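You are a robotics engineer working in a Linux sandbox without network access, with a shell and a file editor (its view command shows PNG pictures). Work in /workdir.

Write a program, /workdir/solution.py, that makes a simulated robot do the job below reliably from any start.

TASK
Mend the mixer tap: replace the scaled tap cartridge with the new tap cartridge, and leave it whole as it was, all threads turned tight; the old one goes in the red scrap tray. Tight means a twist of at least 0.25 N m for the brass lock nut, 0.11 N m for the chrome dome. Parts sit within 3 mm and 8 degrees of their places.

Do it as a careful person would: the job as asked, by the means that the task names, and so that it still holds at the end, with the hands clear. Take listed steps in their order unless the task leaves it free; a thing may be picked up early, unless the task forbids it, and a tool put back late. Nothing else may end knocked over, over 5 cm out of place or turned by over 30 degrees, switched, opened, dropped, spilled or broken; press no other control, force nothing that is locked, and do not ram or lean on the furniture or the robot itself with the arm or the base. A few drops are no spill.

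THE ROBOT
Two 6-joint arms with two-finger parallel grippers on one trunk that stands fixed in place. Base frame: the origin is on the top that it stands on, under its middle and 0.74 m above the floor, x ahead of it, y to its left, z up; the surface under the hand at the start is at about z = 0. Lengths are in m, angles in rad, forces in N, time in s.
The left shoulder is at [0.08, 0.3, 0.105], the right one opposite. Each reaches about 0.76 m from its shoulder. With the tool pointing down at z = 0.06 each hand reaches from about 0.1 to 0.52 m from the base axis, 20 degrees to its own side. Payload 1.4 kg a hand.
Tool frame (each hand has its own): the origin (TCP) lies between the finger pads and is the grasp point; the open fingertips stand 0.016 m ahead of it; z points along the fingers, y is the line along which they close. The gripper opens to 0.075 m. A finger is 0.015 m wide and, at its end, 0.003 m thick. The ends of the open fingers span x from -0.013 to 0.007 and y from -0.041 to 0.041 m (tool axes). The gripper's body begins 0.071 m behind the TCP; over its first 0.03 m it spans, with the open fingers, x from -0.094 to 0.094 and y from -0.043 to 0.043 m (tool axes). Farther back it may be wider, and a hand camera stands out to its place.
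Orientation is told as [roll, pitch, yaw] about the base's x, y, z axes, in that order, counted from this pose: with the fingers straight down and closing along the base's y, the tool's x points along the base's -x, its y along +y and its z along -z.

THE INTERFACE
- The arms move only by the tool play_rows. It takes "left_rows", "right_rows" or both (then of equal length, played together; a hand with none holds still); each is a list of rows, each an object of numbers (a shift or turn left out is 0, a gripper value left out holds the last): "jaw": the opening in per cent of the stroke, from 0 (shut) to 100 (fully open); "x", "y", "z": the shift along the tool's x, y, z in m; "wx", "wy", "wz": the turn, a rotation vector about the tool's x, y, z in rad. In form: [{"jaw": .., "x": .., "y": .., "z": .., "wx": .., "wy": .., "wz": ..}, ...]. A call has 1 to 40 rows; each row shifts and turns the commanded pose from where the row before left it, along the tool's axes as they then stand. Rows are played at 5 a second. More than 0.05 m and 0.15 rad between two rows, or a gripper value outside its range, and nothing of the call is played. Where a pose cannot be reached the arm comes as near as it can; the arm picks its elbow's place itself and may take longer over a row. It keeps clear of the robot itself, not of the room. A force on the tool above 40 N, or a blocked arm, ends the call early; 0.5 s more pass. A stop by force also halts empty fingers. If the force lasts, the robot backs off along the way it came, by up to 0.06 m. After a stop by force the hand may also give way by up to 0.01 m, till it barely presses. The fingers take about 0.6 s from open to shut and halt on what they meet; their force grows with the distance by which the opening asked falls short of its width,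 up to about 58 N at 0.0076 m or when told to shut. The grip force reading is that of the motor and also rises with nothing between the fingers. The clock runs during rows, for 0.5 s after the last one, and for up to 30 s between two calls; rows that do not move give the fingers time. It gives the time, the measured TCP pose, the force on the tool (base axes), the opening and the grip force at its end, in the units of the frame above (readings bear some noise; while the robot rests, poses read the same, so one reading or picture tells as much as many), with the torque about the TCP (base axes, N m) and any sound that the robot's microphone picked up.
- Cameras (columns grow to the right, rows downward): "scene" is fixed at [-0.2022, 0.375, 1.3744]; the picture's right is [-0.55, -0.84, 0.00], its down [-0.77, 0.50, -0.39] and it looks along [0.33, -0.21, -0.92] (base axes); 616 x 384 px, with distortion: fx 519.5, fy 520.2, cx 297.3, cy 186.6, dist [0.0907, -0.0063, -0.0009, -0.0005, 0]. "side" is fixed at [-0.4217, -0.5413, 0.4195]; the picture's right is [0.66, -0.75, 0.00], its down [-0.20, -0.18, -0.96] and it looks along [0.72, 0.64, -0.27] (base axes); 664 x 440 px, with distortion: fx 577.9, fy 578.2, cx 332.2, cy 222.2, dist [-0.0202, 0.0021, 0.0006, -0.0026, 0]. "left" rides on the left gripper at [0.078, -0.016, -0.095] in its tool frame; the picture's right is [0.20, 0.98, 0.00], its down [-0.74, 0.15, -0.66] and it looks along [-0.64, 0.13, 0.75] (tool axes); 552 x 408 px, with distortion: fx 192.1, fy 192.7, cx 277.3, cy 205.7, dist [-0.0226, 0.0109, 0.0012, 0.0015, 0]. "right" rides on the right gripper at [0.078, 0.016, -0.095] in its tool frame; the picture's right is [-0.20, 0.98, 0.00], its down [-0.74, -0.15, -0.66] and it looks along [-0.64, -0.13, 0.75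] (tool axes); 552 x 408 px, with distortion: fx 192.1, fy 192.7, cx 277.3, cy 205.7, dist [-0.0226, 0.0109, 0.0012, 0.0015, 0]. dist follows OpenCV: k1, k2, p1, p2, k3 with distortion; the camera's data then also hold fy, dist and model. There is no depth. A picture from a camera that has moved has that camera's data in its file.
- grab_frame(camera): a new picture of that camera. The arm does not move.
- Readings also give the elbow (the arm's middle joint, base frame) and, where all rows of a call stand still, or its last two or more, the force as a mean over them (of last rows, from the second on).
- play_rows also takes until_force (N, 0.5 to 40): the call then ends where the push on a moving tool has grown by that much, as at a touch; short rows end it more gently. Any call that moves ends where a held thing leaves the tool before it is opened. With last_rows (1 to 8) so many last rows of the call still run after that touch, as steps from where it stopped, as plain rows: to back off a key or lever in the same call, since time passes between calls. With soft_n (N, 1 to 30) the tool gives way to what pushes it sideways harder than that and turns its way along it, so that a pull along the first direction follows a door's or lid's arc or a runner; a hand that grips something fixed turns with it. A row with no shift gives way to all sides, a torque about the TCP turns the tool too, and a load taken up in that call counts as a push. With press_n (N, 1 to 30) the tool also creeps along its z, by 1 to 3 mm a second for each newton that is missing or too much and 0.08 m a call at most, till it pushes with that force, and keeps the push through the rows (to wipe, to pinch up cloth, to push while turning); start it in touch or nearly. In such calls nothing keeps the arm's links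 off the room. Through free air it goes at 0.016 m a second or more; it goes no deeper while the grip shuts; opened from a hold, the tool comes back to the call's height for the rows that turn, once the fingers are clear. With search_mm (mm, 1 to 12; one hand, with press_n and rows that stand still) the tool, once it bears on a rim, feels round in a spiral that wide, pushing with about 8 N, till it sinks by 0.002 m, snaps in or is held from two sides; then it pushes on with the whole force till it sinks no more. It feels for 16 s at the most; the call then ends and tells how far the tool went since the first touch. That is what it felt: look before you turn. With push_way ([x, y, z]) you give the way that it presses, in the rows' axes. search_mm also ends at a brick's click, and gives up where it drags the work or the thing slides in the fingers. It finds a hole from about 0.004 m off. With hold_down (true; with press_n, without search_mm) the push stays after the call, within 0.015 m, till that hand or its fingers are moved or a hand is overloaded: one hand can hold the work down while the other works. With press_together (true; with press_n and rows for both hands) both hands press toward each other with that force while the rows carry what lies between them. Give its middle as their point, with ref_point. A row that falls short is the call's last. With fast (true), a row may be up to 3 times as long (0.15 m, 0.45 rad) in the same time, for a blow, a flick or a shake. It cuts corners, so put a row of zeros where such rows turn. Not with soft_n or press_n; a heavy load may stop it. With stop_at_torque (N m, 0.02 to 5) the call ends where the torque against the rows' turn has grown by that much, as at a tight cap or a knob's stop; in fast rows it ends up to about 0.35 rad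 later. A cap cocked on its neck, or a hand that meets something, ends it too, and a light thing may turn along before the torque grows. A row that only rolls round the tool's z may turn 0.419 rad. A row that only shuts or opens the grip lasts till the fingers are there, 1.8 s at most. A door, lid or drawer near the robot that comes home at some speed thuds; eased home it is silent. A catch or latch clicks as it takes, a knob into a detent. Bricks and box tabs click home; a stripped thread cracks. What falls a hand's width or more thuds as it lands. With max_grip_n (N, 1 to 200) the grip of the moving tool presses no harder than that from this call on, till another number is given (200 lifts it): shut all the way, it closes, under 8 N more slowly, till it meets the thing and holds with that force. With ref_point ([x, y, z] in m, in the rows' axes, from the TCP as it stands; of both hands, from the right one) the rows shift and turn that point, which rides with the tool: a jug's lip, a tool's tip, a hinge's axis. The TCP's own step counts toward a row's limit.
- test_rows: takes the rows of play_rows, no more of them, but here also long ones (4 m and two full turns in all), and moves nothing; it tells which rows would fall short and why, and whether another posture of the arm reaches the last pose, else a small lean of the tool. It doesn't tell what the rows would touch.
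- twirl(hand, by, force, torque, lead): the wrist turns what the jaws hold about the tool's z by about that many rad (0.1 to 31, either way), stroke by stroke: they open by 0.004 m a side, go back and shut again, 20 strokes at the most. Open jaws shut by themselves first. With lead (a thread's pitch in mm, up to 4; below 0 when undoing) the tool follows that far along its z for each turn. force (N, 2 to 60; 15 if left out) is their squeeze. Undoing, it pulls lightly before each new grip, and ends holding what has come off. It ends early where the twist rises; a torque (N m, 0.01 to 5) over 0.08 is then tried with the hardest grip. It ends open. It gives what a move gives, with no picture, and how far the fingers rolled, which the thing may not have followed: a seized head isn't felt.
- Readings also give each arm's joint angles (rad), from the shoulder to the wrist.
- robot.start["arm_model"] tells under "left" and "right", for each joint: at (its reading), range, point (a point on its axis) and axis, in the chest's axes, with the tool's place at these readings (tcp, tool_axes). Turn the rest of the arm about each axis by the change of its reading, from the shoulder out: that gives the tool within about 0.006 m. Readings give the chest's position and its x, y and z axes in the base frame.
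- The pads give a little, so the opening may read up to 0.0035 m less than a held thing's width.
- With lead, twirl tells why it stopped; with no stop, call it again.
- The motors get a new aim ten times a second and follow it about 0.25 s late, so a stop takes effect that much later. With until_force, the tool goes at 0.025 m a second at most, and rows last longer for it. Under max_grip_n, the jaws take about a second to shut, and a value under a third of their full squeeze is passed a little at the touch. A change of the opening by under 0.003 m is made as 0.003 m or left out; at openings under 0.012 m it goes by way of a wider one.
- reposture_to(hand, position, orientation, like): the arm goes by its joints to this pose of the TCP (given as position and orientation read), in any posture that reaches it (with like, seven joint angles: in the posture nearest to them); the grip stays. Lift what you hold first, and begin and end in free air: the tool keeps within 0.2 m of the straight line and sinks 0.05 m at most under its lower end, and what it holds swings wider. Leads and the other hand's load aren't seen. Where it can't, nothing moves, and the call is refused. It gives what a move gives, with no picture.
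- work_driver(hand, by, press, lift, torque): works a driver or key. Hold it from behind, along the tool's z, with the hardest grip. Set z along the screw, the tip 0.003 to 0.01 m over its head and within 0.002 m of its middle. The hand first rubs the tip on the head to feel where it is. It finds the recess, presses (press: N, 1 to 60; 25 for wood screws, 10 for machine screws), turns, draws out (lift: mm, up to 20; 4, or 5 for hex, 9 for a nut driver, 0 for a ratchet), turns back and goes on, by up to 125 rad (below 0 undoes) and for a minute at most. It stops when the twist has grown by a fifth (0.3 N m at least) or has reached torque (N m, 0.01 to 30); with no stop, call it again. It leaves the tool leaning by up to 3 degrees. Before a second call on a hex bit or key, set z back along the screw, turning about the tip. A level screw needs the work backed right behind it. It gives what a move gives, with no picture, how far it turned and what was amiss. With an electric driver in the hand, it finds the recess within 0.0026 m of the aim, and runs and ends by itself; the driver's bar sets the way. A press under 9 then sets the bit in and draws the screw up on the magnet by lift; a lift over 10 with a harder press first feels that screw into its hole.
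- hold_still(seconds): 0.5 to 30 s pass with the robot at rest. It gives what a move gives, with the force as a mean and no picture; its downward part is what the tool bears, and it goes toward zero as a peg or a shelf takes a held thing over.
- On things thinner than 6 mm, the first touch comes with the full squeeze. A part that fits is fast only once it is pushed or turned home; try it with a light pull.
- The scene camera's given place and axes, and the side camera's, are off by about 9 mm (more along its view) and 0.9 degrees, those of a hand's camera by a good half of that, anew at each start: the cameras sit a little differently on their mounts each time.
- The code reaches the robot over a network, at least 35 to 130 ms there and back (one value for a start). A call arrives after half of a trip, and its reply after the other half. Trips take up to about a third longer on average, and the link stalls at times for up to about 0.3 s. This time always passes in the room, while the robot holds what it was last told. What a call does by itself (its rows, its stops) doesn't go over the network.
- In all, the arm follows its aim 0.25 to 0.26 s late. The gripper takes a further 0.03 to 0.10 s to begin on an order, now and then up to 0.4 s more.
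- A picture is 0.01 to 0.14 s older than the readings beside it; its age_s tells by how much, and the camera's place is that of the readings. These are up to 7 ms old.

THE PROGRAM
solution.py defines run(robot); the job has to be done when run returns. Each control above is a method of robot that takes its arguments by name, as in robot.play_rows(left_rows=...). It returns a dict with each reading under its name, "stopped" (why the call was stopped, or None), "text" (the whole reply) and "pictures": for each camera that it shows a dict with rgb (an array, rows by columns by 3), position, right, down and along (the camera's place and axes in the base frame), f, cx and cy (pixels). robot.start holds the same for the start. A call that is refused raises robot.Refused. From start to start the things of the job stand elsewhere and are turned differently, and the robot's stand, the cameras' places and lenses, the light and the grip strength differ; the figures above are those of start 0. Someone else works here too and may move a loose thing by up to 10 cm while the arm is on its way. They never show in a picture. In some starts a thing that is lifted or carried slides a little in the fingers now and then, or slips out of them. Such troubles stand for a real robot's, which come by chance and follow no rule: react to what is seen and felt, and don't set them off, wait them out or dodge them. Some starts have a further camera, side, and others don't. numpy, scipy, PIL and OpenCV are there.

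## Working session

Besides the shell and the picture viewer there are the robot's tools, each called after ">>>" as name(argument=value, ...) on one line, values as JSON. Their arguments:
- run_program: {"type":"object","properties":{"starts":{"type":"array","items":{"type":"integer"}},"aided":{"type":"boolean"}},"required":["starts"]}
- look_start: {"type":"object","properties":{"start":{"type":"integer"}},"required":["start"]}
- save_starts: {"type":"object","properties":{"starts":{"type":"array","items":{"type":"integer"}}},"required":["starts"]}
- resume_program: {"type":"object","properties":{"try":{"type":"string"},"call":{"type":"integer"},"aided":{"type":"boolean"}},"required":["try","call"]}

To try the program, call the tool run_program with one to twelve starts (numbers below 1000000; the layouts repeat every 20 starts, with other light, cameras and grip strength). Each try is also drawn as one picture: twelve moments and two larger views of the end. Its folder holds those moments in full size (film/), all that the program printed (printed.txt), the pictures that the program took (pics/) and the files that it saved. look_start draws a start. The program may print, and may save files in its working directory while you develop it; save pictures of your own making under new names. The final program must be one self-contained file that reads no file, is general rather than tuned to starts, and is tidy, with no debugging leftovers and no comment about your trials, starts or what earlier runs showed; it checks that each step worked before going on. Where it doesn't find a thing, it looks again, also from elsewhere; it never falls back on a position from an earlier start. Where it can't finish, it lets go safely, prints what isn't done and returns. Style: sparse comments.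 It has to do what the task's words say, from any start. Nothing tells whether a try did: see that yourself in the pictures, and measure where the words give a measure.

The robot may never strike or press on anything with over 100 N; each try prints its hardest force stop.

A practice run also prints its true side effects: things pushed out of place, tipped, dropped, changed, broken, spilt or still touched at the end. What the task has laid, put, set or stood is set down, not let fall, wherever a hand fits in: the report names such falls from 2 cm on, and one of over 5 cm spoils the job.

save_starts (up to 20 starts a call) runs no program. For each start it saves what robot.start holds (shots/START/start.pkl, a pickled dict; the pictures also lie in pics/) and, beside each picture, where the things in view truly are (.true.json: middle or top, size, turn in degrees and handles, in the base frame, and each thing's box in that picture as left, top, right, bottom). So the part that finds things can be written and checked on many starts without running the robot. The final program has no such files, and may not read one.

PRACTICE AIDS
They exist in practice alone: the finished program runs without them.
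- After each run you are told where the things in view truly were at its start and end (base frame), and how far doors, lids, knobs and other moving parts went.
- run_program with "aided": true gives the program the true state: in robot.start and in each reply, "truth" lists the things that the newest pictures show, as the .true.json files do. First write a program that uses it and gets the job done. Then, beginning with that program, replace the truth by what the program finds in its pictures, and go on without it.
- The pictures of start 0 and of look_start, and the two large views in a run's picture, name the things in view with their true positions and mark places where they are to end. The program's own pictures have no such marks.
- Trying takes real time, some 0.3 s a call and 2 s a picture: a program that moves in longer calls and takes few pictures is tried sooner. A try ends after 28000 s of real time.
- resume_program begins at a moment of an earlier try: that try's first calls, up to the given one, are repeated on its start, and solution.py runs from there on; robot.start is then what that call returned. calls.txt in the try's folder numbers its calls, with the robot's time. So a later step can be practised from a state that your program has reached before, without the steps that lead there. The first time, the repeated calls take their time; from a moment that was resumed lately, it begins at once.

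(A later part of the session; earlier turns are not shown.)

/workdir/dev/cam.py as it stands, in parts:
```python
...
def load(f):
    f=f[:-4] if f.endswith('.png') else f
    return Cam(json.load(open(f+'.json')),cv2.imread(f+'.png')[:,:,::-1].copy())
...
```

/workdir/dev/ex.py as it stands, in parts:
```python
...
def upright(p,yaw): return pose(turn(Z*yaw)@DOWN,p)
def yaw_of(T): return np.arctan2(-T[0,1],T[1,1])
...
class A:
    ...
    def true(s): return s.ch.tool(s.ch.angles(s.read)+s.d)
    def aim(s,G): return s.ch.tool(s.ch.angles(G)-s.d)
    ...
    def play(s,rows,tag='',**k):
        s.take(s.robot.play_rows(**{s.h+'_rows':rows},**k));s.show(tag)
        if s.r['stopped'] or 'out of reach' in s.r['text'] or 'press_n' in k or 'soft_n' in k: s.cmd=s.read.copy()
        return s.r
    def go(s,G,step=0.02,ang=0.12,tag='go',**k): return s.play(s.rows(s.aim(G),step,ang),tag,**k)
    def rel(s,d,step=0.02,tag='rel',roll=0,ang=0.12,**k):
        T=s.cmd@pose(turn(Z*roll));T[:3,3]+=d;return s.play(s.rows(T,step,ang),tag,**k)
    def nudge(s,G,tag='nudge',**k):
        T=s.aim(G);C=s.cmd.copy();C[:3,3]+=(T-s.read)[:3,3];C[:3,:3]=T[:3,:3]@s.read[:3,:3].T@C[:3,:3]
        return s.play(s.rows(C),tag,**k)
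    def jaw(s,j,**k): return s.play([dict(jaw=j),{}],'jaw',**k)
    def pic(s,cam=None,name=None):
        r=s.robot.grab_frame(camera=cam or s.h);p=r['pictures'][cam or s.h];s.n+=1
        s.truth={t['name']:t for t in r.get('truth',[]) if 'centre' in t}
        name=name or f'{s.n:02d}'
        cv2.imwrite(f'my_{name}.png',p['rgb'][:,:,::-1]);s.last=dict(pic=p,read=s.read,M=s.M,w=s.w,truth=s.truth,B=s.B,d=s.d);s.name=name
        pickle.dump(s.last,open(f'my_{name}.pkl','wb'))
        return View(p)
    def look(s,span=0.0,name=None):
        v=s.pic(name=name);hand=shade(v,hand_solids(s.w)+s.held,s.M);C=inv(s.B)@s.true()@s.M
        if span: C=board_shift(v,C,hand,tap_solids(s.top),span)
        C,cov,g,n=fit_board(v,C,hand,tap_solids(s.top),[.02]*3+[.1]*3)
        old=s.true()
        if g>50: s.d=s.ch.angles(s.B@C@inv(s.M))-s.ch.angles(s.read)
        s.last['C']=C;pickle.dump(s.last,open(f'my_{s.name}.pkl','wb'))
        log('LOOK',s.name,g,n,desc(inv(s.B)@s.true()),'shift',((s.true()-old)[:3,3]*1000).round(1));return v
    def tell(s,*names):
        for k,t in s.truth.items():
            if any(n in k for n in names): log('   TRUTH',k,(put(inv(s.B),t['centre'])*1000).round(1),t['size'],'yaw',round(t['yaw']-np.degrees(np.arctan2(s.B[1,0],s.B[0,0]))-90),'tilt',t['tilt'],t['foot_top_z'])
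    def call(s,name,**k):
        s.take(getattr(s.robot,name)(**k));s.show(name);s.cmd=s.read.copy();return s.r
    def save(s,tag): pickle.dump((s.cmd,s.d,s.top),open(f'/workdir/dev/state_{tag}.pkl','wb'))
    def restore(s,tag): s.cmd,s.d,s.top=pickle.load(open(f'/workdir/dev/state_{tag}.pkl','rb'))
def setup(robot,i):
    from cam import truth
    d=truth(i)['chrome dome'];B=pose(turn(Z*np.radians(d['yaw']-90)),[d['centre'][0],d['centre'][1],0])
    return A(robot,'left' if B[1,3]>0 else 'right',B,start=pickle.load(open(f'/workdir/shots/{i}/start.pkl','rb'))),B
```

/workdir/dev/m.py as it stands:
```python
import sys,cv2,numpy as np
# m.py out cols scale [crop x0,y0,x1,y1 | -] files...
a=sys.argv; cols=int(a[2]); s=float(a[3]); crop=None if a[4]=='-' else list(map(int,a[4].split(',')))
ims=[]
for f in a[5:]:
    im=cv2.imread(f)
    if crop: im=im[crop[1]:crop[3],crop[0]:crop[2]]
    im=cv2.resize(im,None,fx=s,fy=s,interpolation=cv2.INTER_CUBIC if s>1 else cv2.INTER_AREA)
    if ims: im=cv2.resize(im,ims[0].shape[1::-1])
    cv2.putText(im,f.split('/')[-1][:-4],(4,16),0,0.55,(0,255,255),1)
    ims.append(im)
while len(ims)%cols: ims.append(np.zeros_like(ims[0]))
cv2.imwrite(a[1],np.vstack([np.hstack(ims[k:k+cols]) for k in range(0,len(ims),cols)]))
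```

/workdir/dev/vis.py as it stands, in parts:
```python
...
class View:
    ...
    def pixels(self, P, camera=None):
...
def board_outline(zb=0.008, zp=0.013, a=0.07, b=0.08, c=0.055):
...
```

```bash
cd /workdir; R=$(ls -d runs/* | tail -1); cat $R/log.txt; tail -1 $R/calls.txt
```

```text
go t 1.8 p[73.4, -119.1, 158.6] tilt[0.3, 0.4] yaw-1.1 cmd-read [-3.5, -0.2, 1.4] F [1.7, -0.5, 0.5] M [-0.01, 0.0, 0.02] w 0.075 0.0  
go t 3.9 p[2.9, 1.3, 159.3] tilt[-0.2, 0.4] yaw-0.1 cmd-read [-2.9, -1.4, 0.7] F [1.4, 0.5, 0.3] M [0.05, -0.02, 0.03] w 0.075 0.0  
LOOK 01 188 188 p[4.7, -1.0, 161.3] tilt[-0.5, -0.5] yaw3.9 shift [1.8, -2.3, 2.0]
go t 5.2 p[0.4, 0.0, 140.4] tilt[-0.5, -0.2] yaw0.5 cmd-read [-0.4, -0.0, -0.4] F [-0.1, 0.6, 0.1] M [-0.01, 0.02, 0.03] w 0.075 0.0  
LOOK 02 179 179 p[-0.3, -0.9, 140.1] tilt[-0.5, -0.1] yaw0.7 shift [-0.7, -0.9, -0.3]
nudge t 6.2 p[-0.1, 0.0, 139.0] tilt[0.0, 0.1] yaw0.0 cmd-read [-0.2, -0.0, 0.6] F [1.3, 0.5, 0.3] M [-0.03, 0.04, 0.06] w 0.075 0.1  
nudge t 7.0 p[-0.4, 0.3, 139.4] tilt[0.1, 0.1] yaw-0.2 cmd-read [0.2, -0.3, 1.2] F [1.6, 0.4, 0.4] M [0.03, -0.01, 0.04] w 0.075 0.0  
nudge t 7.9 p[-0.7, 0.2, 139.1] tilt[-0.0, -0.1] yaw-0.1 cmd-read [0.9, -0.5, 2.1] F [-0.8, -0.6, -1.8] M [0.05, -0.03, 0.03] w 0.075 0.0  
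LOOK 03 180 180 p[0.4, 0.2, 139.3] tilt[-0.1, -0.0] yaw-0.3 shift [1.1, 0.0, 0.2]
go t 9.1 p[0.2, 0.3, 122.4] tilt[-0.2, 0.1] yaw-0.3 cmd-read [-0.2, -0.3, -1.4] F [0.0, -0.2, 0.5] M [0.0, 0.03, 0.01] w 0.075 0.0  
nudge t 9.9 p[-0.0, -0.0, 121.2] tilt[-0.1, -0.0] yaw-0.3 cmd-read [-0.1, -0.3, -1.7] F [0.6, 0.9, 0.6] M [-0.02, 0.04, -0.01] w 0.075 0.0  
LOOK 04 176 176 p[-0.2, 0.2, 121.3] tilt[-0.1, -0.3] yaw-0.2 shift [-0.1, 0.2, 0.1]
jaw t 11.6 p[-0.2, -0.0, 121.1] tilt[-0.0, -0.4] yaw-0.0 cmd-read [-0.1, -0.1, -1.4] F [0.1, 1.6, 1.5] M [-0.01, -0.01, 0.02] w 0.0409 52.1  
LOOK 05 181 181 p[-0.3, 0.1, 121.0] tilt[-0.1, -0.5] yaw-0.1 shift [-0.1, 0.2, -0.1]
   TRUTH tap lever [28.0, 0.5, 117.0] [0.042, 0.099, 0.027] yaw 0 tilt 0 [0.103, 0.13]
rel t 12.6 p[-0.6, -0.3, 121.4] tilt[-0.3, -0.6] yaw-0.1 cmd-read [0.2, 0.3, 3.2] F [0.5, -1.9, -2.1] M [0.19, 0.01, 0.06] w 0.0409 51.9  
rel t 13.5 p[-1.0, -0.5, 121.5] tilt[-0.4, -0.7] yaw-0.1 cmd-read [0.6, 0.5, 8.1] F [-2.9, -1.7, -7.2] M [0.37, -0.21, 0.05] w 0.0409 52.0  
rel t 14.3 p[-0.4, -0.4, 130.0] tilt[-0.4, -0.7] yaw-0.2 cmd-read [-0.0, 0.4, 4.6] F [-0.1, -0.3, -2.5] M [0.02, 0.01, -0.03] w 0.0409 51.8  ['heard: pop']
rel t 15.2 p[-0.5, -0.2, 134.5] tilt[-0.3, -0.6] yaw-0.1 cmd-read [0.1, 0.2, 5.1] F [-0.4, -0.4, -2.5] M [0.03, -0.01, 0.03] w 0.0409 51.9  
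rel t 16.0 p[-1.3, -0.5, 139.9] tilt[-0.5, -0.7] yaw-0.1 cmd-read [0.9, 0.5, 4.7] F [-0.3, -1.1, -1.5] M [0.02, -0.02, 0.02] w 0.0409 52.1  
rel t 16.8 p[-0.9, -0.1, 144.6] tilt[-0.3, -0.6] yaw-0.1 cmd-read [0.4, 0.1, 5.0] F [-0.6, 0.1, -2.3] M [0.02, -0.01, -0.02] w 0.0409 52.1  
rel t 17.7 p[-1.0, -0.1, 151.0] tilt[-0.3, -0.6] yaw-0.1 cmd-read [0.5, 0.1, 3.5] F [-0.4, -0.2, -1.8] M [-0.03, 0.03, -0.02] w 0.0409 52.1  
rel t 18.5 p[-1.3, -0.2, 155.7] tilt[-0.3, -0.6] yaw-0.1 cmd-read [0.8, 0.2, 3.8] F [0.2, 0.3, -1.8] M [0.02, 0.0, 0.05] w 0.0409 51.7  
LOOK 06 186 186 p[-1.2, -0.4, 155.5] tilt[-0.0, -0.4] yaw-0.1 shift [0.1, -0.1, -0.2]
   TRUTH new tap cartridge [-32.0, 173.6, 32.0] [0.035, 0.038, 0.064] yaw -246 tilt 0 [0.0, 0.064]
   TRUTH tap lever [27.0, -0.5, 151.0] [0.042, 0.099, 0.027] yaw 0 tilt 0 [0.138, 0.165]
   TRUTH scaled tap cartridge [1.0, -0.0, 88.0] [0.035, 0.038, 0.064] yaw 0 tilt 0 [0.056, 0.12]
go t 21.1 p[-17.1, -156.3, 154.0] tilt[0.5, -0.5] yaw-1.0 cmd-read [-3.6, -1.4, 1.0] F [1.0, 1.2, 0.3] M [-0.02, 0.0, -0.02] w 0.0409 51.2  
LOOK 08 167 167 p[-18.3, -151.8, 153.2] tilt[0.6, -0.2] yaw-0.8 shift [-1.3, 4.5, -0.8]
go t 23.0 p[-21.1, -156.1, 68.4] tilt[0.4, -0.2] yaw-0.9 cmd-read [0.2, -1.5, -28.3] F [0.9, 0.9, 0.1] M [-0.01, 0.04, 0.0] w 0.0409 51.2  ["right hand out of reach, approached as far as the arm can: row 5 (row 5: the arm would meet the robot's body; short by 0.007 m and 0.0 rad)"]
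LOOK 09 119 120 p[-21.6, -155.7, 69.7] tilt[0.3, -0.9] yaw-1.0 shift [-0.5, 0.4, 1.3]
   TRUTH tap lever [7.3, -156.2, 63.0] [0.042, 0.099, 0.027] yaw -2 tilt 2 [0.048, 0.078]
rel t 24.0 p[-22.5, -156.2, 68.1] tilt[0.2, -0.9] yaw-1.0 cmd-read [0.9, 0.5, -33.4] F [-0.3, 0.5, -0.9] M [-0.01, 0.03, -0.01] w 0.0409 51.9  ["right hand out of reach, approached as far as the arm can: row 1 (row 1: the arm would meet the robot's body; short by 0.003 m and 0.0 rad)"]
LOOK 10 120 120 p[-22.6, -155.7, 68.5] tilt[0.3, -1.1] yaw-1.0 shift [-0.1, 0.5, 0.3]
   TRUTH tap lever [6.3, -156.1, 62.0] [0.042, 0.099, 0.027] yaw -2 tilt 2 [0.047, 0.077]
rel t 25.0 p[-22.6, -155.7, 68.5] tilt[0.2, -1.1] yaw-1.0 cmd-read [0.0, 0.0, 0.0] F [0.3, 0.6, -0.1] M [-0.03, 0.02, -0.01] w 0.0409 51.7  
jaw t 26.2 p[-22.7, -155.6, 67.8] tilt[-0.0, -1.1] yaw-1.0 cmd-read [0.2, -0.1, 0.7] F [-0.6, 0.5, 1.0] M [0.02, -0.01, -0.01] w 0.075 0.1  
LOOK 11 91 106 p[-23.1, -155.5, 68.6] tilt[0.4, -1.5] yaw-1.1 shift [-0.3, 0.2, 0.8]
   TRUTH tap lever [-50.4, -78.1, 20.0] [0.042, 0.099, 0.027] yaw -172 tilt 90 [-0.002, 0.043]
rel t 28.3 p[-25.5, -155.7, 173.1] tilt[0.4, -1.5] yaw-1.1 cmd-read [0.4, 0.3, 26.2] F [-1.5, 0.1, -1.2] M [-0.03, -0.03, 0.0] w 0.075 0.1  ['right hand out of reach, approached as far as the arm can: row 6 (row 6: joint 4 at its end (1 is at the shoulder); short by 0.004 m and 0.0 rad)']
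LOOK 12 152 170 p[-24.4, -157.4, 169.8] tilt[0.5, 0.1] yaw-1.0 shift [1.1, -1.7, -3.3]
   TRUTH tap lever [-51.3, -72.1, 20.0] [0.042, 0.099, 0.027] yaw -171 tilt 90 [-0.003, 0.043]
go t 30.9 p[-1.1, -4.3, 152.6] tilt[-0.3, 0.1] yaw-0.1 cmd-read [1.0, 4.3, -2.6] F [-2.1, -1.7, -1.9] M [-0.04, 0.0, 0.04] w 0.075 0.1  
LOOK 13 170 187 p[4.0, -5.9, 152.9] tilt[-0.7, -0.8] yaw-0.2 shift [5.1, -1.5, 0.3]
   TRUTH new tap cartridge [-32.0, 173.6, 32.0] [0.035, 0.038, 0.064] yaw -246 tilt 0 [0.0, 0.064]
   TRUTH chrome dome [0.0, 0.0, 85.0] [0.054, 0.054, 0.034] yaw 0 tilt 0 [0.068, 0.102]
   TRUTH scaled tap cartridge [1.0, -0.0, 88.0] [0.035, 0.038, 0.064] yaw 0 tilt 0 [0.056, 0.12]
go t 32.3 p[2.9, -1.5, 102.5] tilt[-0.2, -0.4] yaw-0.1 cmd-read [-3.0, 1.5, -2.5] F [0.4, 0.5, 1.4] M [-0.01, 0.0, 0.05] w 0.075 0.1  
LOOK 14 148 164 p[2.7, -2.5, 102.3] tilt[0.0, -0.5] yaw-0.1 shift [-0.2, -1.0, -0.3]
nudge t 33.4 p[0.2, -0.8, 92.7] tilt[0.1, 0.0] yaw0.0 cmd-read [-3.2, 2.3, -3.2] F [2.2, 1.1, 1.3] M [-0.03, -0.01, 0.05] w 0.075 0.0  
LOOK 15 145 160 p[0.7, -0.7, 92.5] tilt[-0.0, -0.1] yaw0.1 shift [0.5, 0.1, -0.2]
nudge t 34.4 p[0.3, -0.3, 91.7] tilt[-0.0, -0.1] yaw0.1 cmd-read [-3.5, 2.5, -3.0] F [0.1, 0.9, -0.6] M [0.02, 0.03, 0.02] w 0.075 0.1  
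LOOK 16 139 160 p[-0.1, -0.3, 91.8] tilt[0.1, -0.0] yaw0.0 shift [-0.4, -0.0, 0.0]
43 34.5 s grab_frame
```

```bash
cd /workdir; P=runs/008_start4; python3 dev/m.py v/a.png 3 2.4 150,60,400,290 $P/my_05.png $P/my_06.png $P/my_10.png $P/my_12.png $P/my_13.png $P/my_16.png
```

```text
(no output)
```

View /workdir/v/a.png

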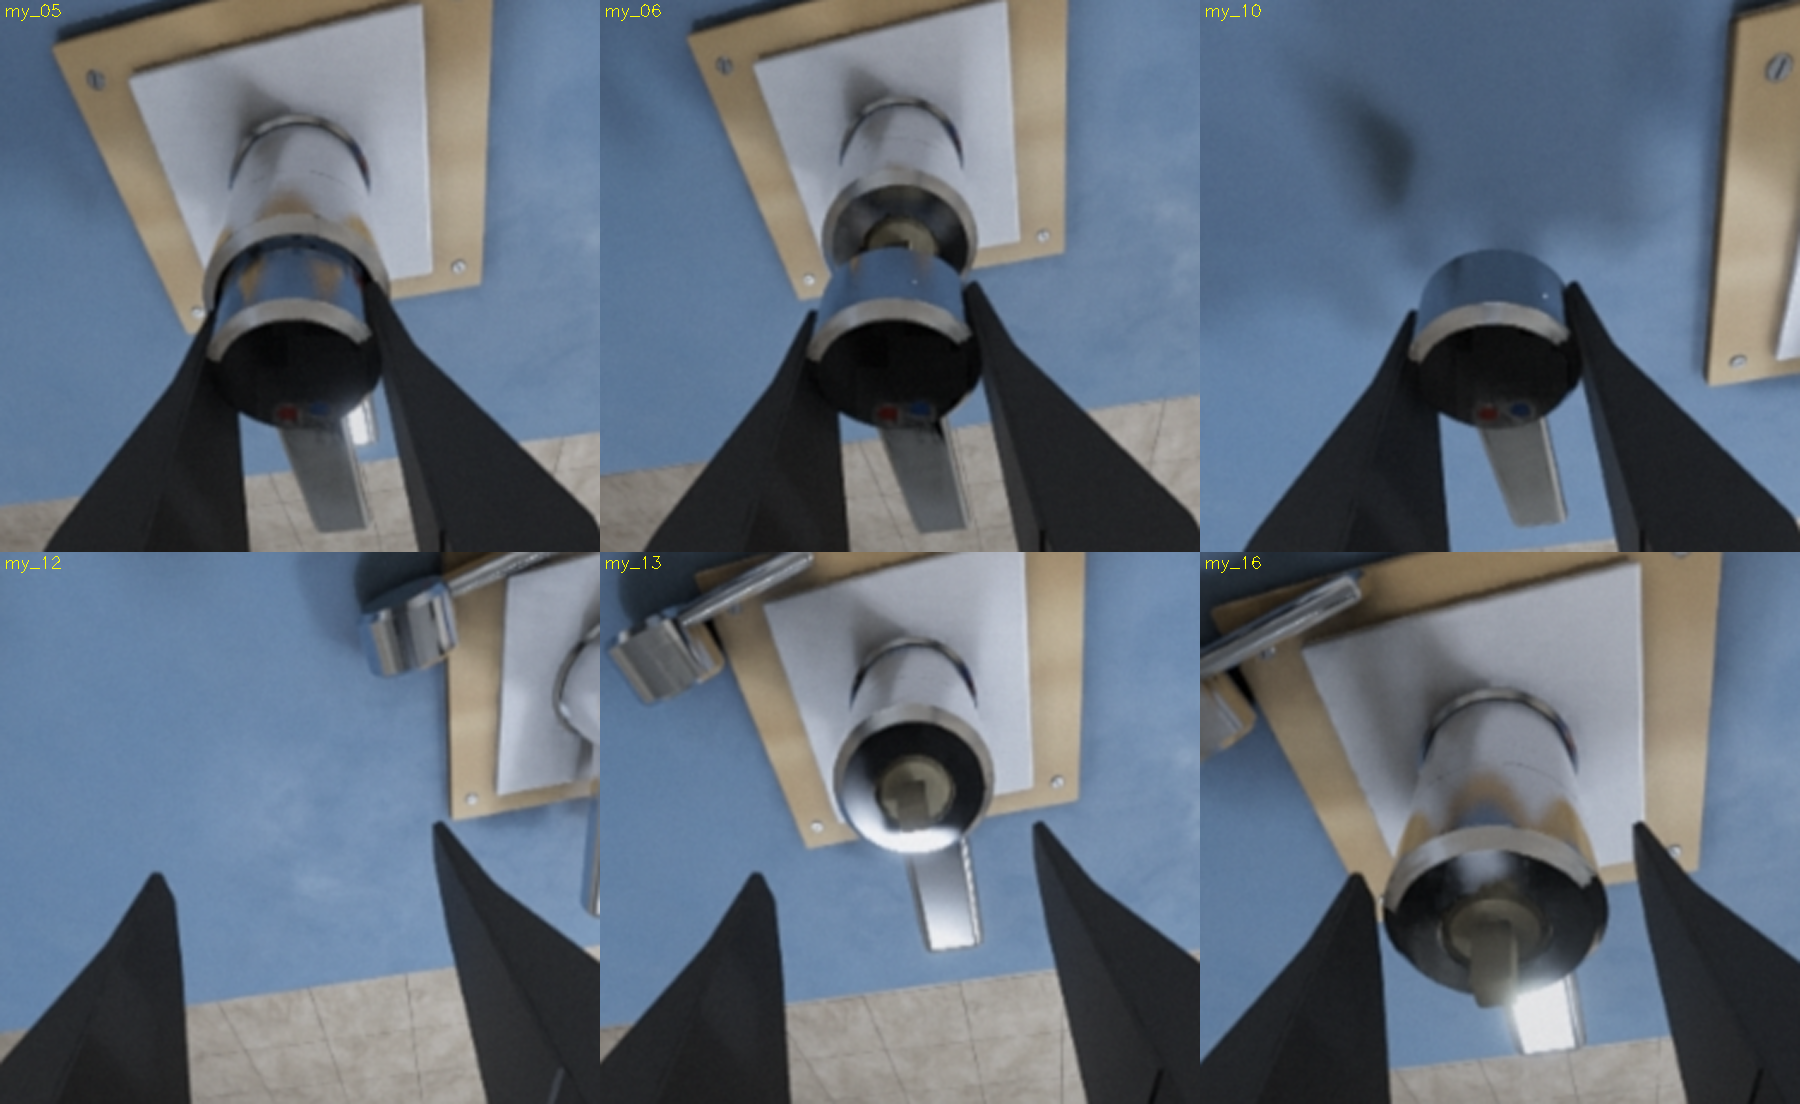

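```bash
cd /workdir; cat > solution.py <<'E'
import sys; sys.path.insert(0,'/workdir/dev')
from ex import *
def run(robot):
    a,B=setup(robot,4);a.restore('a')
    at=lambda z,yaw=0,x=0,y=0:B@upright([x,y,z],yaw)
    for k in range(8):
        r=a.call('twirl',hand='right',by=-3.0,force=30,lead=-1.5)
        a.look();a.tell('dome','nut')
        if a.w<0.056: break
    a.rel(Z*0.02);a.look();a.tell('dome','nut')
    a.rel(Z*0.035);a.look();a.tell('dome','nut')
    a.save('b')
E
```

```text
(no output)
```

>>> resume_program(try="runs/008_start4", call=43, aided=true)

```text
start 4: the program ran to its end; ended at 260 s after 20 calls; force stops 0; side effects: none; picture: runs/009_start4/film.png
truly, at the start (base frame, m): new tap cartridge middle [0.193, 0.011, 0.032], turned -155.0 degrees; chrome dome middle [0.228, -0.162, 0.085], turned 91.0 degrees; tap lever middle [0.256, -0.161, 0.117], turned 91.0 degrees; red scrap tray top [0.246, 0.133, 0.004], turned -109.0 degrees; red scrap tray middle [0.246, 0.133, 0.014], turned 71.0 degrees
truly, at the end (base frame, m): new tap cartridge middle [0.193, 0.011, 0.032], turned -155.0 degrees; brass lock nut middle [0.228, -0.162, 0.086], turned 150.0 degrees; chrome dome middle [0.227, -0.162, 0.088], turned -6.0 degrees; tap lever middle [0.178, -0.235, 0.02], turned -80.0 degrees; scaled tap cartridge middle [0.229, -0.162, 0.088], turned 91.0 degrees; red scrap tray top [0.246, 0.133, 0.004], turned -109.0 degrees; red scrap tray middle [0.246, 0.133, 0.014], turned 71.0 degrees; leaflet middle [-0.142, -0.379, 0.133], turned 90.0 degrees
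```

```bash
cd /workdir; R=$(ls -d runs/* | tail -1); cat $R/log.txt; tail -1 $R/calls.txt
```

```text
twirl t 64.8 p[0.9, 0.4, 92.5] tilt[-0.2, 0.1] yaw48.9 cmd-read [-2.1, 3.1, -3.4] F [1.0, -0.5, -0.2] M [0.0, 0.03, 0.02] w 0.0747 0.1  ['fingers rolled: -3.002', 'strokes: 3']
LOOK 01 142 162 p[0.3, -0.6, 92.2] tilt[0.0, 1.0] yaw49.0 shift [-0.5, -1.0, -0.2]
   TRUTH brass lock nut [0.0, 0.0, 84.0] [0.048, 0.048, 0.024] yaw 0 tilt 0 [0.072, 0.096]
   TRUTH chrome dome [0.0, 0.0, 86.0] [0.054, 0.054, 0.034] yaw -192 tilt 0 [0.069, 0.103]
twirl t 85.7 p[-0.8, 0.2, 92.5] tilt[-0.6, -0.8] yaw97.7 cmd-read [2.0, 2.0, -0.2] F [-0.4, 0.0, 0.3] M [0.02, -0.01, -0.02] w 0.0676 0.1  ['fingers rolled: -3.002', 'strokes: 3']
LOOK 02 110 127 p[-0.9, 0.5, 93.0] tilt[-0.6, -0.8] yaw97.6 shift [-0.1, 0.2, 0.5]
   TRUTH brass lock nut [0.0, 0.0, 84.0] [0.048, 0.048, 0.024] yaw 0 tilt 0 [0.072, 0.096]
   TRUTH chrome dome [0.0, 0.0, 87.0] [0.054, 0.054, 0.034] yaw -24 tilt 0 [0.07, 0.104]
twirl t 122.6 p[-1.3, -1.5, 93.0] tilt[-1.4, -1.0] yaw82.1 cmd-read [0.3, 1.1, -0.1] F [-0.5, -0.5, 0.2] M [0.01, 0.03, 0.01] w 0.075 0.1  ['fingers rolled: -3.002', 'strokes: 3']
LOOK 03 124 138 p[-1.8, -1.4, 92.5] tilt[-0.8, -1.0] yaw82.0 shift [-0.5, 0.1, -0.5]
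   TRUTH brass lock nut [0.0, 0.0, 84.0] [0.048, 0.048, 0.024] yaw 0 tilt 0 [0.072, 0.096]
   TRUTH chrome dome [0.0, 0.0, 87.0] [0.054, 0.054, 0.034] yaw -219 tilt 0 [0.07, 0.104]
twirl t 146.9 p[-2.1, 0.3, 92.4] tilt[-1.2, -3.0] yaw128.8 cmd-read [-0.2, 0.7, 0.2] F [-0.5, 0.6, -0.4] M [0.0, 0.03, -0.01] w 0.075 0.0  ['fingers rolled: -3.002', 'strokes: 2']
LOOK 04 120 133 p[0.2, 0.8, 92.3] tilt[-2.6, -3.5] yaw128.9 shift [2.2, 0.5, -0.1]
   TRUTH brass lock nut [0.0, 0.0, 84.0] [0.048, 0.048, 0.024] yaw 0 tilt 0 [0.072, 0.096]
   TRUTH chrome dome [0.0, 0.0, 88.0] [0.054, 0.054, 0.034] yaw -53 tilt 0 [0.071, 0.105]
twirl t 179.4 p[2.0, -0.2, 93.5] tilt[-3.6, -2.7] yaw57.5 cmd-read [-1.3, -3.6, -1.3] F [-0.1, -0.4, 0.4] M [0.03, 0.01, 0.01] w 0.0688 0.0  ['fingers rolled: -3.002', 'strokes: 3']
LOOK 05 142 154 p[0.2, 0.1, 93.7] tilt[-2.3, -2.1] yaw57.6 shift [-1.8, 0.2, 0.2]
   TRUTH brass lock nut [0.0, 0.0, 84.0] [0.048, 0.048, 0.024] yaw 59 tilt 0 [0.072, 0.096]
   TRUTH chrome dome [0.0, 0.0, 88.0] [0.054, 0.054, 0.034] yaw -245 tilt 0 [0.071, 0.105]
twirl t 203.1 p[-0.3, 1.5, 94.9] tilt[-2.7, -3.7] yaw104.0 cmd-read [1.0, 1.3, -1.3] F [0.6, 1.5, 0.0] M [0.04, -0.01, -0.04] w 0.075 0.1  ['fingers rolled: -3.002', 'strokes: 3']
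LOOK 06 115 128 p[0.6, 1.7, 95.0] tilt[-3.5, -4.2] yaw103.7 shift [1.0, 0.2, 0.1]
   TRUTH brass lock nut [0.0, 0.0, 85.0] [0.048, 0.048, 0.024] yaw -200 tilt 0 [0.073, 0.097]
   TRUTH chrome dome [0.0, 0.0, 88.0] [0.054, 0.054, 0.034] yaw -79 tilt 0 [0.071, 0.105]
twirl t 237.8 p[0.6, -1.2, 96.9] tilt[-4.9, -4.3] yaw89.5 cmd-read [0.1, 2.0, -1.9] F [0.4, -0.7, 0.2] M [-0.01, -0.02, -0.03] w 0.0747 0.1  ['fingers rolled: -3.002', 'strokes: 3']
LOOK 07 116 131 p[-0.4, -0.3, 97.1] tilt[-4.2, -4.4] yaw89.7 shift [-1.1, 0.9, 0.3]
   TRUTH brass lock nut [0.0, 0.0, 85.0] [0.048, 0.048, 0.024] yaw -78 tilt 0 [0.073, 0.097]
   TRUTH chrome dome [-1.0, 0.0, 88.0] [0.054, 0.054, 0.034] yaw -268 tilt 0 [0.071, 0.105]
twirl t 257.1 p[-1.9, 2.3, 99.0] tilt[-3.2, -4.4] yaw137.5 cmd-read [0.5, -0.1, -1.6] F [0.8, 1.4, 0.6] M [0.01, -0.02, -0.04] w 0.0691 0.0  ['fingers rolled: -3.002', 'strokes: 2']
LOOK 08 122 137 p[-0.5, 1.2, 97.9] tilt[-4.2, -4.5] yaw137.4 shift [1.4, -1.0, -1.1]
   TRUTH brass lock nut [0.0, 0.0, 86.0] [0.048, 0.048, 0.024] yaw 59 tilt 0 [0.074, 0.098]
   TRUTH chrome dome [-1.0, 0.0, 88.0] [0.054, 0.054, 0.034] yaw -97 tilt 0 [0.071, 0.105]
rel t 258.4 p[-1.3, 0.3, 113.3] tilt[-4.3, -4.6] yaw137.6 cmd-read [0.7, 0.9, 4.6] F [0.3, 0.3, -0.3] M [0.01, -0.01, -0.01] w 0.0691 0.0  
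LOOK 09 127 140 p[-0.9, 1.0, 113.3] tilt[-4.2, -4.5] yaw137.7 shift [0.4, 0.7, -0.0]
   TRUTH brass lock nut [0.0, 0.0, 86.0] [0.048, 0.048, 0.024] yaw 59 tilt 0 [0.074, 0.098]
   TRUTH chrome dome [-1.0, 0.0, 88.0] [0.054, 0.054, 0.034] yaw -97 tilt 0 [0.071, 0.105]
rel t 259.6 p[-0.9, 2.0, 149.0] tilt[-4.1, -4.5] yaw137.8 cmd-read [0.7, -0.1, 3.9] F [-0.2, -1.5, -0.3] M [0.01, 0.01, 0.06] w 0.0691 0.0  
LOOK 10 136 147 p[-1.2, 1.6, 149.0] tilt[-4.0, -4.4] yaw137.8 shift [-0.3, -0.4, 0.0]
   TRUTH brass lock nut [0.0, 0.0, 86.0] [0.048, 0.048, 0.024] yaw 59 tilt 0 [0.074, 0.098]
   TRUTH chrome dome [-1.0, 0.0, 88.0] [0.054, 0.054, 0.034] yaw -97 tilt 0 [0.071, 0.105]
63 259.7 s grab_frame
```

```bash
cd /workdir; cat >> dev/ex.py <<'E'
def sweep(a,z0,z1,y0,y1,step=0.14):
    n=int(np.ceil(abs(y1-y0)/step));rows=[]
    for t in np.arange(1,n+1)/n: rows+=a.rows(a.aim(a.B@upright([0,0,z0+(z1-z0)*t],y0+(y1-y0)*t)),0.05,0.15)
    return rows
def settle(a,G,n=3,tol=0.0006):
    for k in range(n):
        a.look()
        if np.linalg.norm((a.true()-G)[:3,3])<tol: break
        a.nudge(G)
def undo(a,z,name,jaw,y0=-0.6,y1=2.0,grip=30):
    at=lambda z,yaw=0,x=0,y=0:a.B@upright([x,y,z],yaw)
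    for k in range(12):
        a.go(at(z,y0),ang=0.14);settle(a,at(z,y0),2,0.001)
        a.jaw(0,max_grip_n=grip);z0=a.true()[2,3]
        rows=sweep(a,z+0.002,z+0.003,y0,y1)
        if k==0:
            for i in range(4): a.play(rows[i:i+1],'first')
            rows=rows[4:]
        a.play(rows,'stroke');a.look();a.tell(name)
        a.rel(Z*0.008,tag='pull')
        if a.true()[2,3]>z0+0.005: return True
        a.rel(-Z*0.010);a.jaw(jaw);z+=0.0015*(y1-y0)/6.283
def setdown(a,G,zc,jaw=100):
    a.go(upright([*G[:2,3],0.15],yaw_of(G)));a.go(upright([*G[:2,3],zc+0.012],yaw_of(G)));settle(a,upright([*G[:2,3],zc+0.012],yaw_of(G)),1)
    a.rel(-Z*0.024,step=0.003,until_force=4,tag='down');a.look();a.tell('dome','nut','lever','scaled')
    a.jaw(jaw);a.rel(Z*0.03);a.look();a.tell('dome','nut','lever','scaled');a.rel(Z*0.09)
E
cat > solution.py <<'E'
import sys; sys.path.insert(0,'/workdir/dev')
from ex import *
def run(robot):
    a,B=setup(robot,4);a.restore('a')
    at=lambda z,yaw=0,x=0,y=0:B@upright([x,y,z],yaw)
    if not undo(a,0.092,'dome',90): return
    a.rel(Z*0.02);a.look();a.tell('dome','nut')
    a.rel(Z*0.03);a.look();a.tell('dome','nut')
    a.go(at(0.155,0.7))
    setdown(a,upright([0.29,-0.31,0],0),0.024)
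    a.go(at(0.15,0));a.look();a.go(at(0.15,1.5));a.look();a.pic('side')
    a.go(at(0.11,1.5));a.look()
    a.save('b')
E
```

```text
(no output)
```

>>> resume_program(try="runs/008_start4", call=43, aided=true)

```text
start 4: the program ran to its end; ended at 133 s after 77 calls; force stops 0; side effects: none; picture: runs/010_start4/film.png
truly, at the start (base frame, m): new tap cartridge middle [0.193, 0.011, 0.032], turned -155.0 degrees; chrome dome middle [0.228, -0.162, 0.085], turned 91.0 degrees; tap lever middle [0.256, -0.161, 0.117], turned 91.0 degrees; red scrap tray top [0.246, 0.133, 0.004], turned -109.0 degrees; red scrap tray middle [0.246, 0.133, 0.014], turned 71.0 degrees
truly, at the end (base frame, m): new tap cartridge middle [0.193, 0.011, 0.032], turned -155.0 degrees; brass lock nut middle [0.228, -0.162, 0.084], turned 91.0 degrees; chrome dome middle [0.288, -0.308, 0.017], turned -3.0 degrees; tap lever middle [0.178, -0.235, 0.02], turned -80.0 degrees; scaled tap cartridge middle [0.229, -0.162, 0.088], turned 91.0 degrees; red scrap tray top [0.246, 0.133, 0.004], turned -109.0 degrees; red scrap tray middle [0.246, 0.133, 0.014], turned 71.0 degrees; leaflet middle [-0.142, -0.379, 0.133], turned 90.0 degrees
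```

```bash
cd /workdir; R=$(ls -d runs/* | tail -1); grep -v "^nudge\|^go\|^rel" $R/log.txt; tail -1 $R/calls.txt
```

```text
LOOK 01 151 158 p[3.3, 2.6, 93.7] tilt[0.6, 0.4] yaw-33.5 shift [-1.0, 1.5, -0.4]
LOOK 02 149 156 p[0.4, 1.0, 92.5] tilt[-0.1, 0.0] yaw-34.5 shift [-0.1, 0.0, -0.1]
jaw t 40.2 p[-1.2, 0.1, 91.4] tilt[-0.1, 0.4] yaw-34.6 cmd-read [-3.4, -2.3, -2.3] F [0.3, 0.8, -0.1] M [0.01, -0.02, 0.02] w 0.0524 30.7  
first t 41.1 p[-1.8, 0.4, 91.6] tilt[-0.6, 0.4] yaw-28.3 cmd-read [-2.4, -4.9, 2.4] F [-3.4, 0.3, -3.9] M [-0.08, -0.24, -0.19] w 0.0524 30.3  
first t 41.9 p[-1.5, 0.1, 91.6] tilt[-0.6, 0.4] yaw-20.8 cmd-read [-2.4, -4.7, 2.4] F [-3.9, 1.6, -4.0] M [-0.35, -0.15, -0.17] w 0.0524 30.8  
first t 42.8 p[-2.0, -0.0, 91.4] tilt[-0.7, 0.3] yaw-12.5 cmd-read [-1.5, -4.7, 2.6] F [-1.7, 3.0, -2.4] M [-0.6, 0.15, -0.11] w 0.0524 30.7  
first t 43.7 p[-2.1, -0.0, 91.6] tilt[-0.8, 0.1] yaw-4.6 cmd-read [-0.9, -4.7, 2.4] F [-3.0, 0.6, -2.9] M [-0.28, -0.14, -0.02] w 0.0524 30.5  
stroke t 47.3 p[-0.2, -0.1, 93.2] tilt[-0.7, -0.4] yaw113.0 cmd-read [0.3, 0.0, 1.7] F [-2.8, 1.6, -2.6] M [0.12, -0.97, -0.06] w 0.0527 31.3  
LOOK 03 120 133 p[0.9, -1.0, 92.9] tilt[-1.6, -0.2] yaw112.8 shift [1.1, -0.9, -0.3]
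   TRUTH chrome dome [0.0, 0.0, 86.0] [0.054, 0.054, 0.034] yaw -213 tilt 0 [0.069, 0.103]
pull t 48.4 p[0.1, -1.6, 93.2] tilt[-1.8, -0.4] yaw112.9 cmd-read [1.0, 0.6, 9.4] F [-4.4, -1.2, -7.1] M [0.26, -1.04, -0.07] w 0.0527 31.0  
jaw t 50.5 p[1.3, -0.8, 94.0] tilt[-1.3, 0.2] yaw113.9 cmd-read [-0.2, -0.2, -1.4] F [0.3, 0.1, 1.0] M [-0.02, 0.04, -0.02] w 0.0676 0.1  
LOOK 04 153 158 p[3.1, 3.6, 95.1] tilt[1.1, 0.1] yaw-33.5 shift [-1.4, 1.3, -0.5]
LOOK 05 145 156 p[-0.7, -0.5, 92.4] tilt[0.2, -0.4] yaw-34.4 shift [-0.1, 0.0, -0.2]
jaw t 57.8 p[-0.3, -0.6, 92.4] tilt[0.1, -0.3] yaw-35.0 cmd-read [-4.2, -1.8, -3.1] F [0.9, 0.8, 0.0] M [-0.02, 0.01, 0.05] w 0.053 30.4  
stroke t 62.2 p[-1.3, 1.1, 94.2] tilt[-1.2, 0.2] yaw112.7 cmd-read [1.4, -1.2, 1.3] F [-5.9, -1.0, -3.9] M [0.51, -0.98, -0.02] w 0.053 31.7  
LOOK 06 121 134 p[0.1, 0.7, 93.8] tilt[-1.9, 0.4] yaw112.4 shift [1.4, -0.3, -0.4]
   TRUTH chrome dome [0.0, 0.0, 86.0] [0.054, 0.054, 0.034] yaw -63 tilt 0 [0.069, 0.103]
pull t 63.2 p[-0.3, 0.1, 93.8] tilt[-2.1, 0.2] yaw112.7 cmd-read [1.8, -0.5, 9.2] F [-3.8, -1.4, -7.8] M [0.42, -0.83, -0.07] w 0.0533 31.4  
jaw t 65.1 p[1.7, 0.8, 94.4] tilt[-1.6, 0.5] yaw114.0 cmd-read [-0.2, -1.2, -1.3] F [0.3, 0.4, 0.4] M [0.02, 0.02, -0.03] w 0.0673 0.0  
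LOOK 07 151 159 p[3.4, 3.1, 96.4] tilt[1.0, 0.2] yaw-33.8 shift [-1.1, 0.6, -0.2]
LOOK 08 148 157 p[0.0, -0.6, 92.4] tilt[0.1, -0.3] yaw-34.4 shift [0.1, -0.1, 0.0]
jaw t 73.2 p[-0.2, -0.1, 92.6] tilt[-0.0, -0.0] yaw-34.4 cmd-read [-4.1, -1.9, -2.0] F [0.7, 0.5, -0.1] M [-0.07, 0.07, 0.06] w 0.0527 30.1  
stroke t 77.6 p[-0.9, 1.2, 94.6] tilt[-1.1, 0.1] yaw112.6 cmd-read [1.0, -1.3, 1.5] F [-3.4, 1.8, -2.0] M [0.3, -0.96, -0.08] w 0.053 31.4  
LOOK 09 122 134 p[0.1, 1.0, 93.9] tilt[-1.9, 0.3] yaw112.4 shift [1.0, -0.1, -0.6]
   TRUTH chrome dome [0.0, 0.0, 87.0] [0.054, 0.054, 0.034] yaw 84 tilt 0 [0.07, 0.104]
pull t 78.6 p[-0.4, 0.6, 94.2] tilt[-2.1, 0.1] yaw112.7 cmd-read [1.5, -0.8, 9.2] F [-4.3, -0.8, -6.6] M [0.26, -0.87, -0.03] w 0.053 31.4  
jaw t 80.7 p[1.8, 1.5, 94.3] tilt[-1.6, 0.3] yaw114.0 cmd-read [-0.7, -1.7, -0.9] F [0.2, 1.2, -0.5] M [0.0, 0.02, -0.01] w 0.067 0.0  
LOOK 10 149 158 p[3.5, 2.2, 96.6] tilt[0.9, 0.1] yaw-33.7 shift [-1.6, 0.5, -0.0]
LOOK 11 151 159 p[-0.4, -0.7, 93.2] tilt[0.2, -0.3] yaw-34.3 shift [0.1, -0.0, -0.4]
jaw t 89.0 p[0.3, -0.8, 93.4] tilt[0.1, -0.1] yaw-35.0 cmd-read [-4.9, -0.3, -2.2] F [0.6, -0.4, 0.4] M [-0.12, 0.04, 0.02] w 0.0527 30.6  
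stroke t 93.4 p[-1.0, 1.8, 95.2] tilt[-1.5, 0.4] yaw113.0 cmd-read [1.1, -1.9, 1.5] F [-1.9, 2.2, 0.3] M [0.04, -0.4, -0.06] w 0.0527 31.1  
LOOK 12 123 136 p[-0.1, 1.2, 94.7] tilt[-2.3, 0.6] yaw112.7 shift [1.0, -0.6, -0.5]
   TRUTH chrome dome [0.0, 0.0, 88.0] [0.054, 0.054, 0.034] yaw -126 tilt 0 [0.071, 0.105]
pull t 94.4 p[-0.8, 0.7, 95.0] tilt[-2.5, 0.3] yaw112.9 cmd-read [1.8, -1.3, 9.2] F [-2.7, -0.1, -5.4] M [0.15, -0.41, -0.04] w 0.0527 31.1  
jaw t 96.5 p[1.9, 0.3, 94.9] tilt[-1.8, 0.0] yaw113.5 cmd-read [-0.9, -1.0, -0.7] F [-0.5, 0.8, 0.3] M [0.01, 0.1, -0.04] w 0.0679 0.0  
LOOK 13 147 157 p[4.7, 2.6, 97.5] tilt[1.0, 0.2] yaw-33.9 shift [-1.1, 0.8, -0.2]
LOOK 14 147 158 p[-0.0, -0.2, 93.8] tilt[0.1, -0.4] yaw-34.4 shift [0.1, 0.2, -0.2]
jaw t 104.0 p[-0.5, 0.0, 93.8] tilt[0.2, -0.3] yaw-34.9 cmd-read [-5.0, -1.7, -3.0] F [0.6, 0.2, -0.7] M [0.03, 0.01, 0.02] w 0.053 30.1  
stroke t 108.4 p[-0.2, 1.4, 99.3] tilt[-1.5, 0.3] yaw113.2 cmd-read [0.2, -1.5, -1.9] F [-0.9, 1.3, -0.5] M [0.01, -0.01, -0.02] w 0.0533 31.5  
LOOK 15 122 136 p[1.4, -0.1, 99.1] tilt[-2.4, 0.4] yaw112.8 shift [1.6, -1.5, -0.2]
   TRUTH chrome dome [0.0, 0.0, 92.0] [0.054, 0.054, 0.034] yaw 21 tilt 2 [0.074, 0.11]
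pull t 109.4 p[0.5, -1.2, 101.4] tilt[-2.4, 0.2] yaw113.1 cmd-read [1.0, -0.3, 3.8] F [-0.4, 0.5, -1.2] M [0.04, 0.04, -0.02] w 0.0533 32.2  
LOOK 16 127 141 p[3.1, -1.8, 122.9] tilt[-1.9, 0.1] yaw113.4 shift [0.7, 0.0, -0.1]
   TRUTH brass lock nut [0.0, 0.0, 84.0] [0.048, 0.048, 0.024] yaw 0 tilt 0 [0.072, 0.096]
   TRUTH chrome dome [2.0, -1.0, 116.0] [0.054, 0.054, 0.034] yaw 21 tilt 1 [0.098, 0.133]
LOOK 17 134 154 p[2.9, -1.5, 153.8] tilt[-1.4, 0.2] yaw113.5 shift [-1.0, 0.2, 0.4]
   TRUTH brass lock nut [0.0, 0.0, 84.0] [0.048, 0.048, 0.024] yaw 0 tilt 0 [0.072, 0.096]
   TRUTH chrome dome [3.0, -1.1, 147.0] [0.054, 0.054, 0.034] yaw 21 tilt 1 [0.129, 0.164]
LOOK 18 58 61 p[64.3, -145.6, 42.8] tilt[-0.5, 0.2] yaw-0.4 shift [1.0, 4.3, -0.0]
down t 121.8 p[59.6, -148.4, 23.1] tilt[-0.2, 0.1] yaw-1.2 cmd-read [-4.0, -0.0, -18.2] F [-0.2, 0.6, 0.4] M [0.02, -0.01, 0.01] w 0.0533 31.6 stopped in row 7 (right hand): the force on the tool changed by as much as was asked; the commanded pose now lies on the row's line, as far along as the tool got ["stopped in row 7 (right hand): the force on the tool changed by as much as was asked; the commanded pose now lies on the row's line, as far along as the tool got"]
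LOOK 19 55 63 p[59.5, -147.8, 22.6] tilt[0.3, -0.1] yaw-1.4 shift [-0.1, 0.6, -0.5]
   TRUTH chrome dome [57.4, -147.0, 18.0] [0.054, 0.054, 0.034] yaw -94 tilt 2 [0.0, 0.036]
   TRUTH tap lever [-51.3, -72.1, 20.0] [0.042, 0.099, 0.027] yaw -171 tilt 90 [-0.003, 0.043]
jaw t 123.2 p[59.2, -148.0, 22.7] tilt[0.3, -0.1] yaw-1.5 cmd-read [0.3, 0.2, -0.1] F [-0.6, -0.1, 0.0] M [-0.01, -0.01, -0.07] w 0.075 0.2  
LOOK 20 65 65 p[57.2, -149.1, 48.4] tilt[-1.3, 0.1] yaw-1.2 shift [1.2, -0.7, -0.1]
   TRUTH chrome dome [57.4, -147.0, 17.0] [0.054, 0.054, 0.034] yaw -94 tilt 0 [0.0, 0.034]
   TRUTH tap lever [-51.3, -72.1, 20.0] [0.042, 0.099, 0.027] yaw -171 tilt 90 [-0.003, 0.043]
LOOK 21 171 186 p[-0.1, -4.7, 147.9] tilt[1.1, 0.1] yaw-1.0 shift [-0.2, -4.0, -0.2]
LOOK 22 147 160 p[2.6, -0.3, 149.9] tilt[0.2, 0.1] yaw84.9 shift [-0.4, -1.1, -0.1]
LOOK 24 130 144 p[-0.8, -2.7, 112.9] tilt[0.5, 0.2] yaw85.2 shift [-1.3, -1.2, -0.2]
120 133.3 s grab_frame
```

```bash
cd /workdir/dev; cat > show.py <<'E'
from vis import *
import pickle
def ld(f):
    e=pickle.load(open(f,'rb'));e['v']=View(e['pic']);return e
def crop(v,c,half,scale,pts=(),cols=((0,0,255),(0,255,0),(0,255,255),(255,0,255)),gain=1.0):
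    x0,y0=int(c[0]-half[0]),int(c[1]-half[1])
    Mx=np.array([[scale,0,(-x0+.5)*scale-.5],[0,scale,(-y0+.5)*scale-.5]])
    im=cv2.warpAffine(np.clip(v.rgb[:,:,::-1]*gain,0,255).astype(np.uint8),Mx,(int(2*half[0]*scale),int(2*half[1]*scale)),flags=cv2.INTER_CUBIC)
    for k,U in enumerate(pts):
        for u in np.reshape(U,(-1,2)):
            if np.all(np.abs(u)<5000): cv2.circle(im,tuple(((u@Mx[:,:2].T+Mx[:,2])*16).round().astype(int).tolist()),16,cols[k%len(cols)],-1,cv2.LINE_AA,4)
    return im
def grid(ims,cols,out='/workdir/v/a.png',labels=None):
    ims=list(ims)
    for im,l in zip(ims,labels or []): cv2.putText(im,str(l),(4,16),0,0.5,(0,255,255),1)
    while len(ims)%cols: ims.append(np.zeros_like(ims[0]))
    cv2.imwrite(out,np.vstack([np.hstack(ims[k:k+cols]) for k in range(0,len(ims),cols)]))
E
cat > t.py <<'E'
from show import *
ims=[]
for n in ('21','22','24','18'):
    e=ld(f'../runs/010_start4/my_{n}.pkl');v=e['v'];C=e['C']
    print(C[:3,3])
    ims.append(crop(v,v.pixels([0,0,0.02],C) if n!='18' else (420,150),(110,85),4,[v.pixels(board_outline().P[::3],C),v.pixels(board_outline(0,0.008).P[1::3],C)]))
grid(ims,2)
E
python3 t.py
```

```text
[-0.07591628  0.01441033  0.23522398]
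[-0.022291   -0.07297111  0.23845511]
[-0.02562161 -0.07579529  0.20111982]
[-0.009331   -0.12745204  0.13219186]
```

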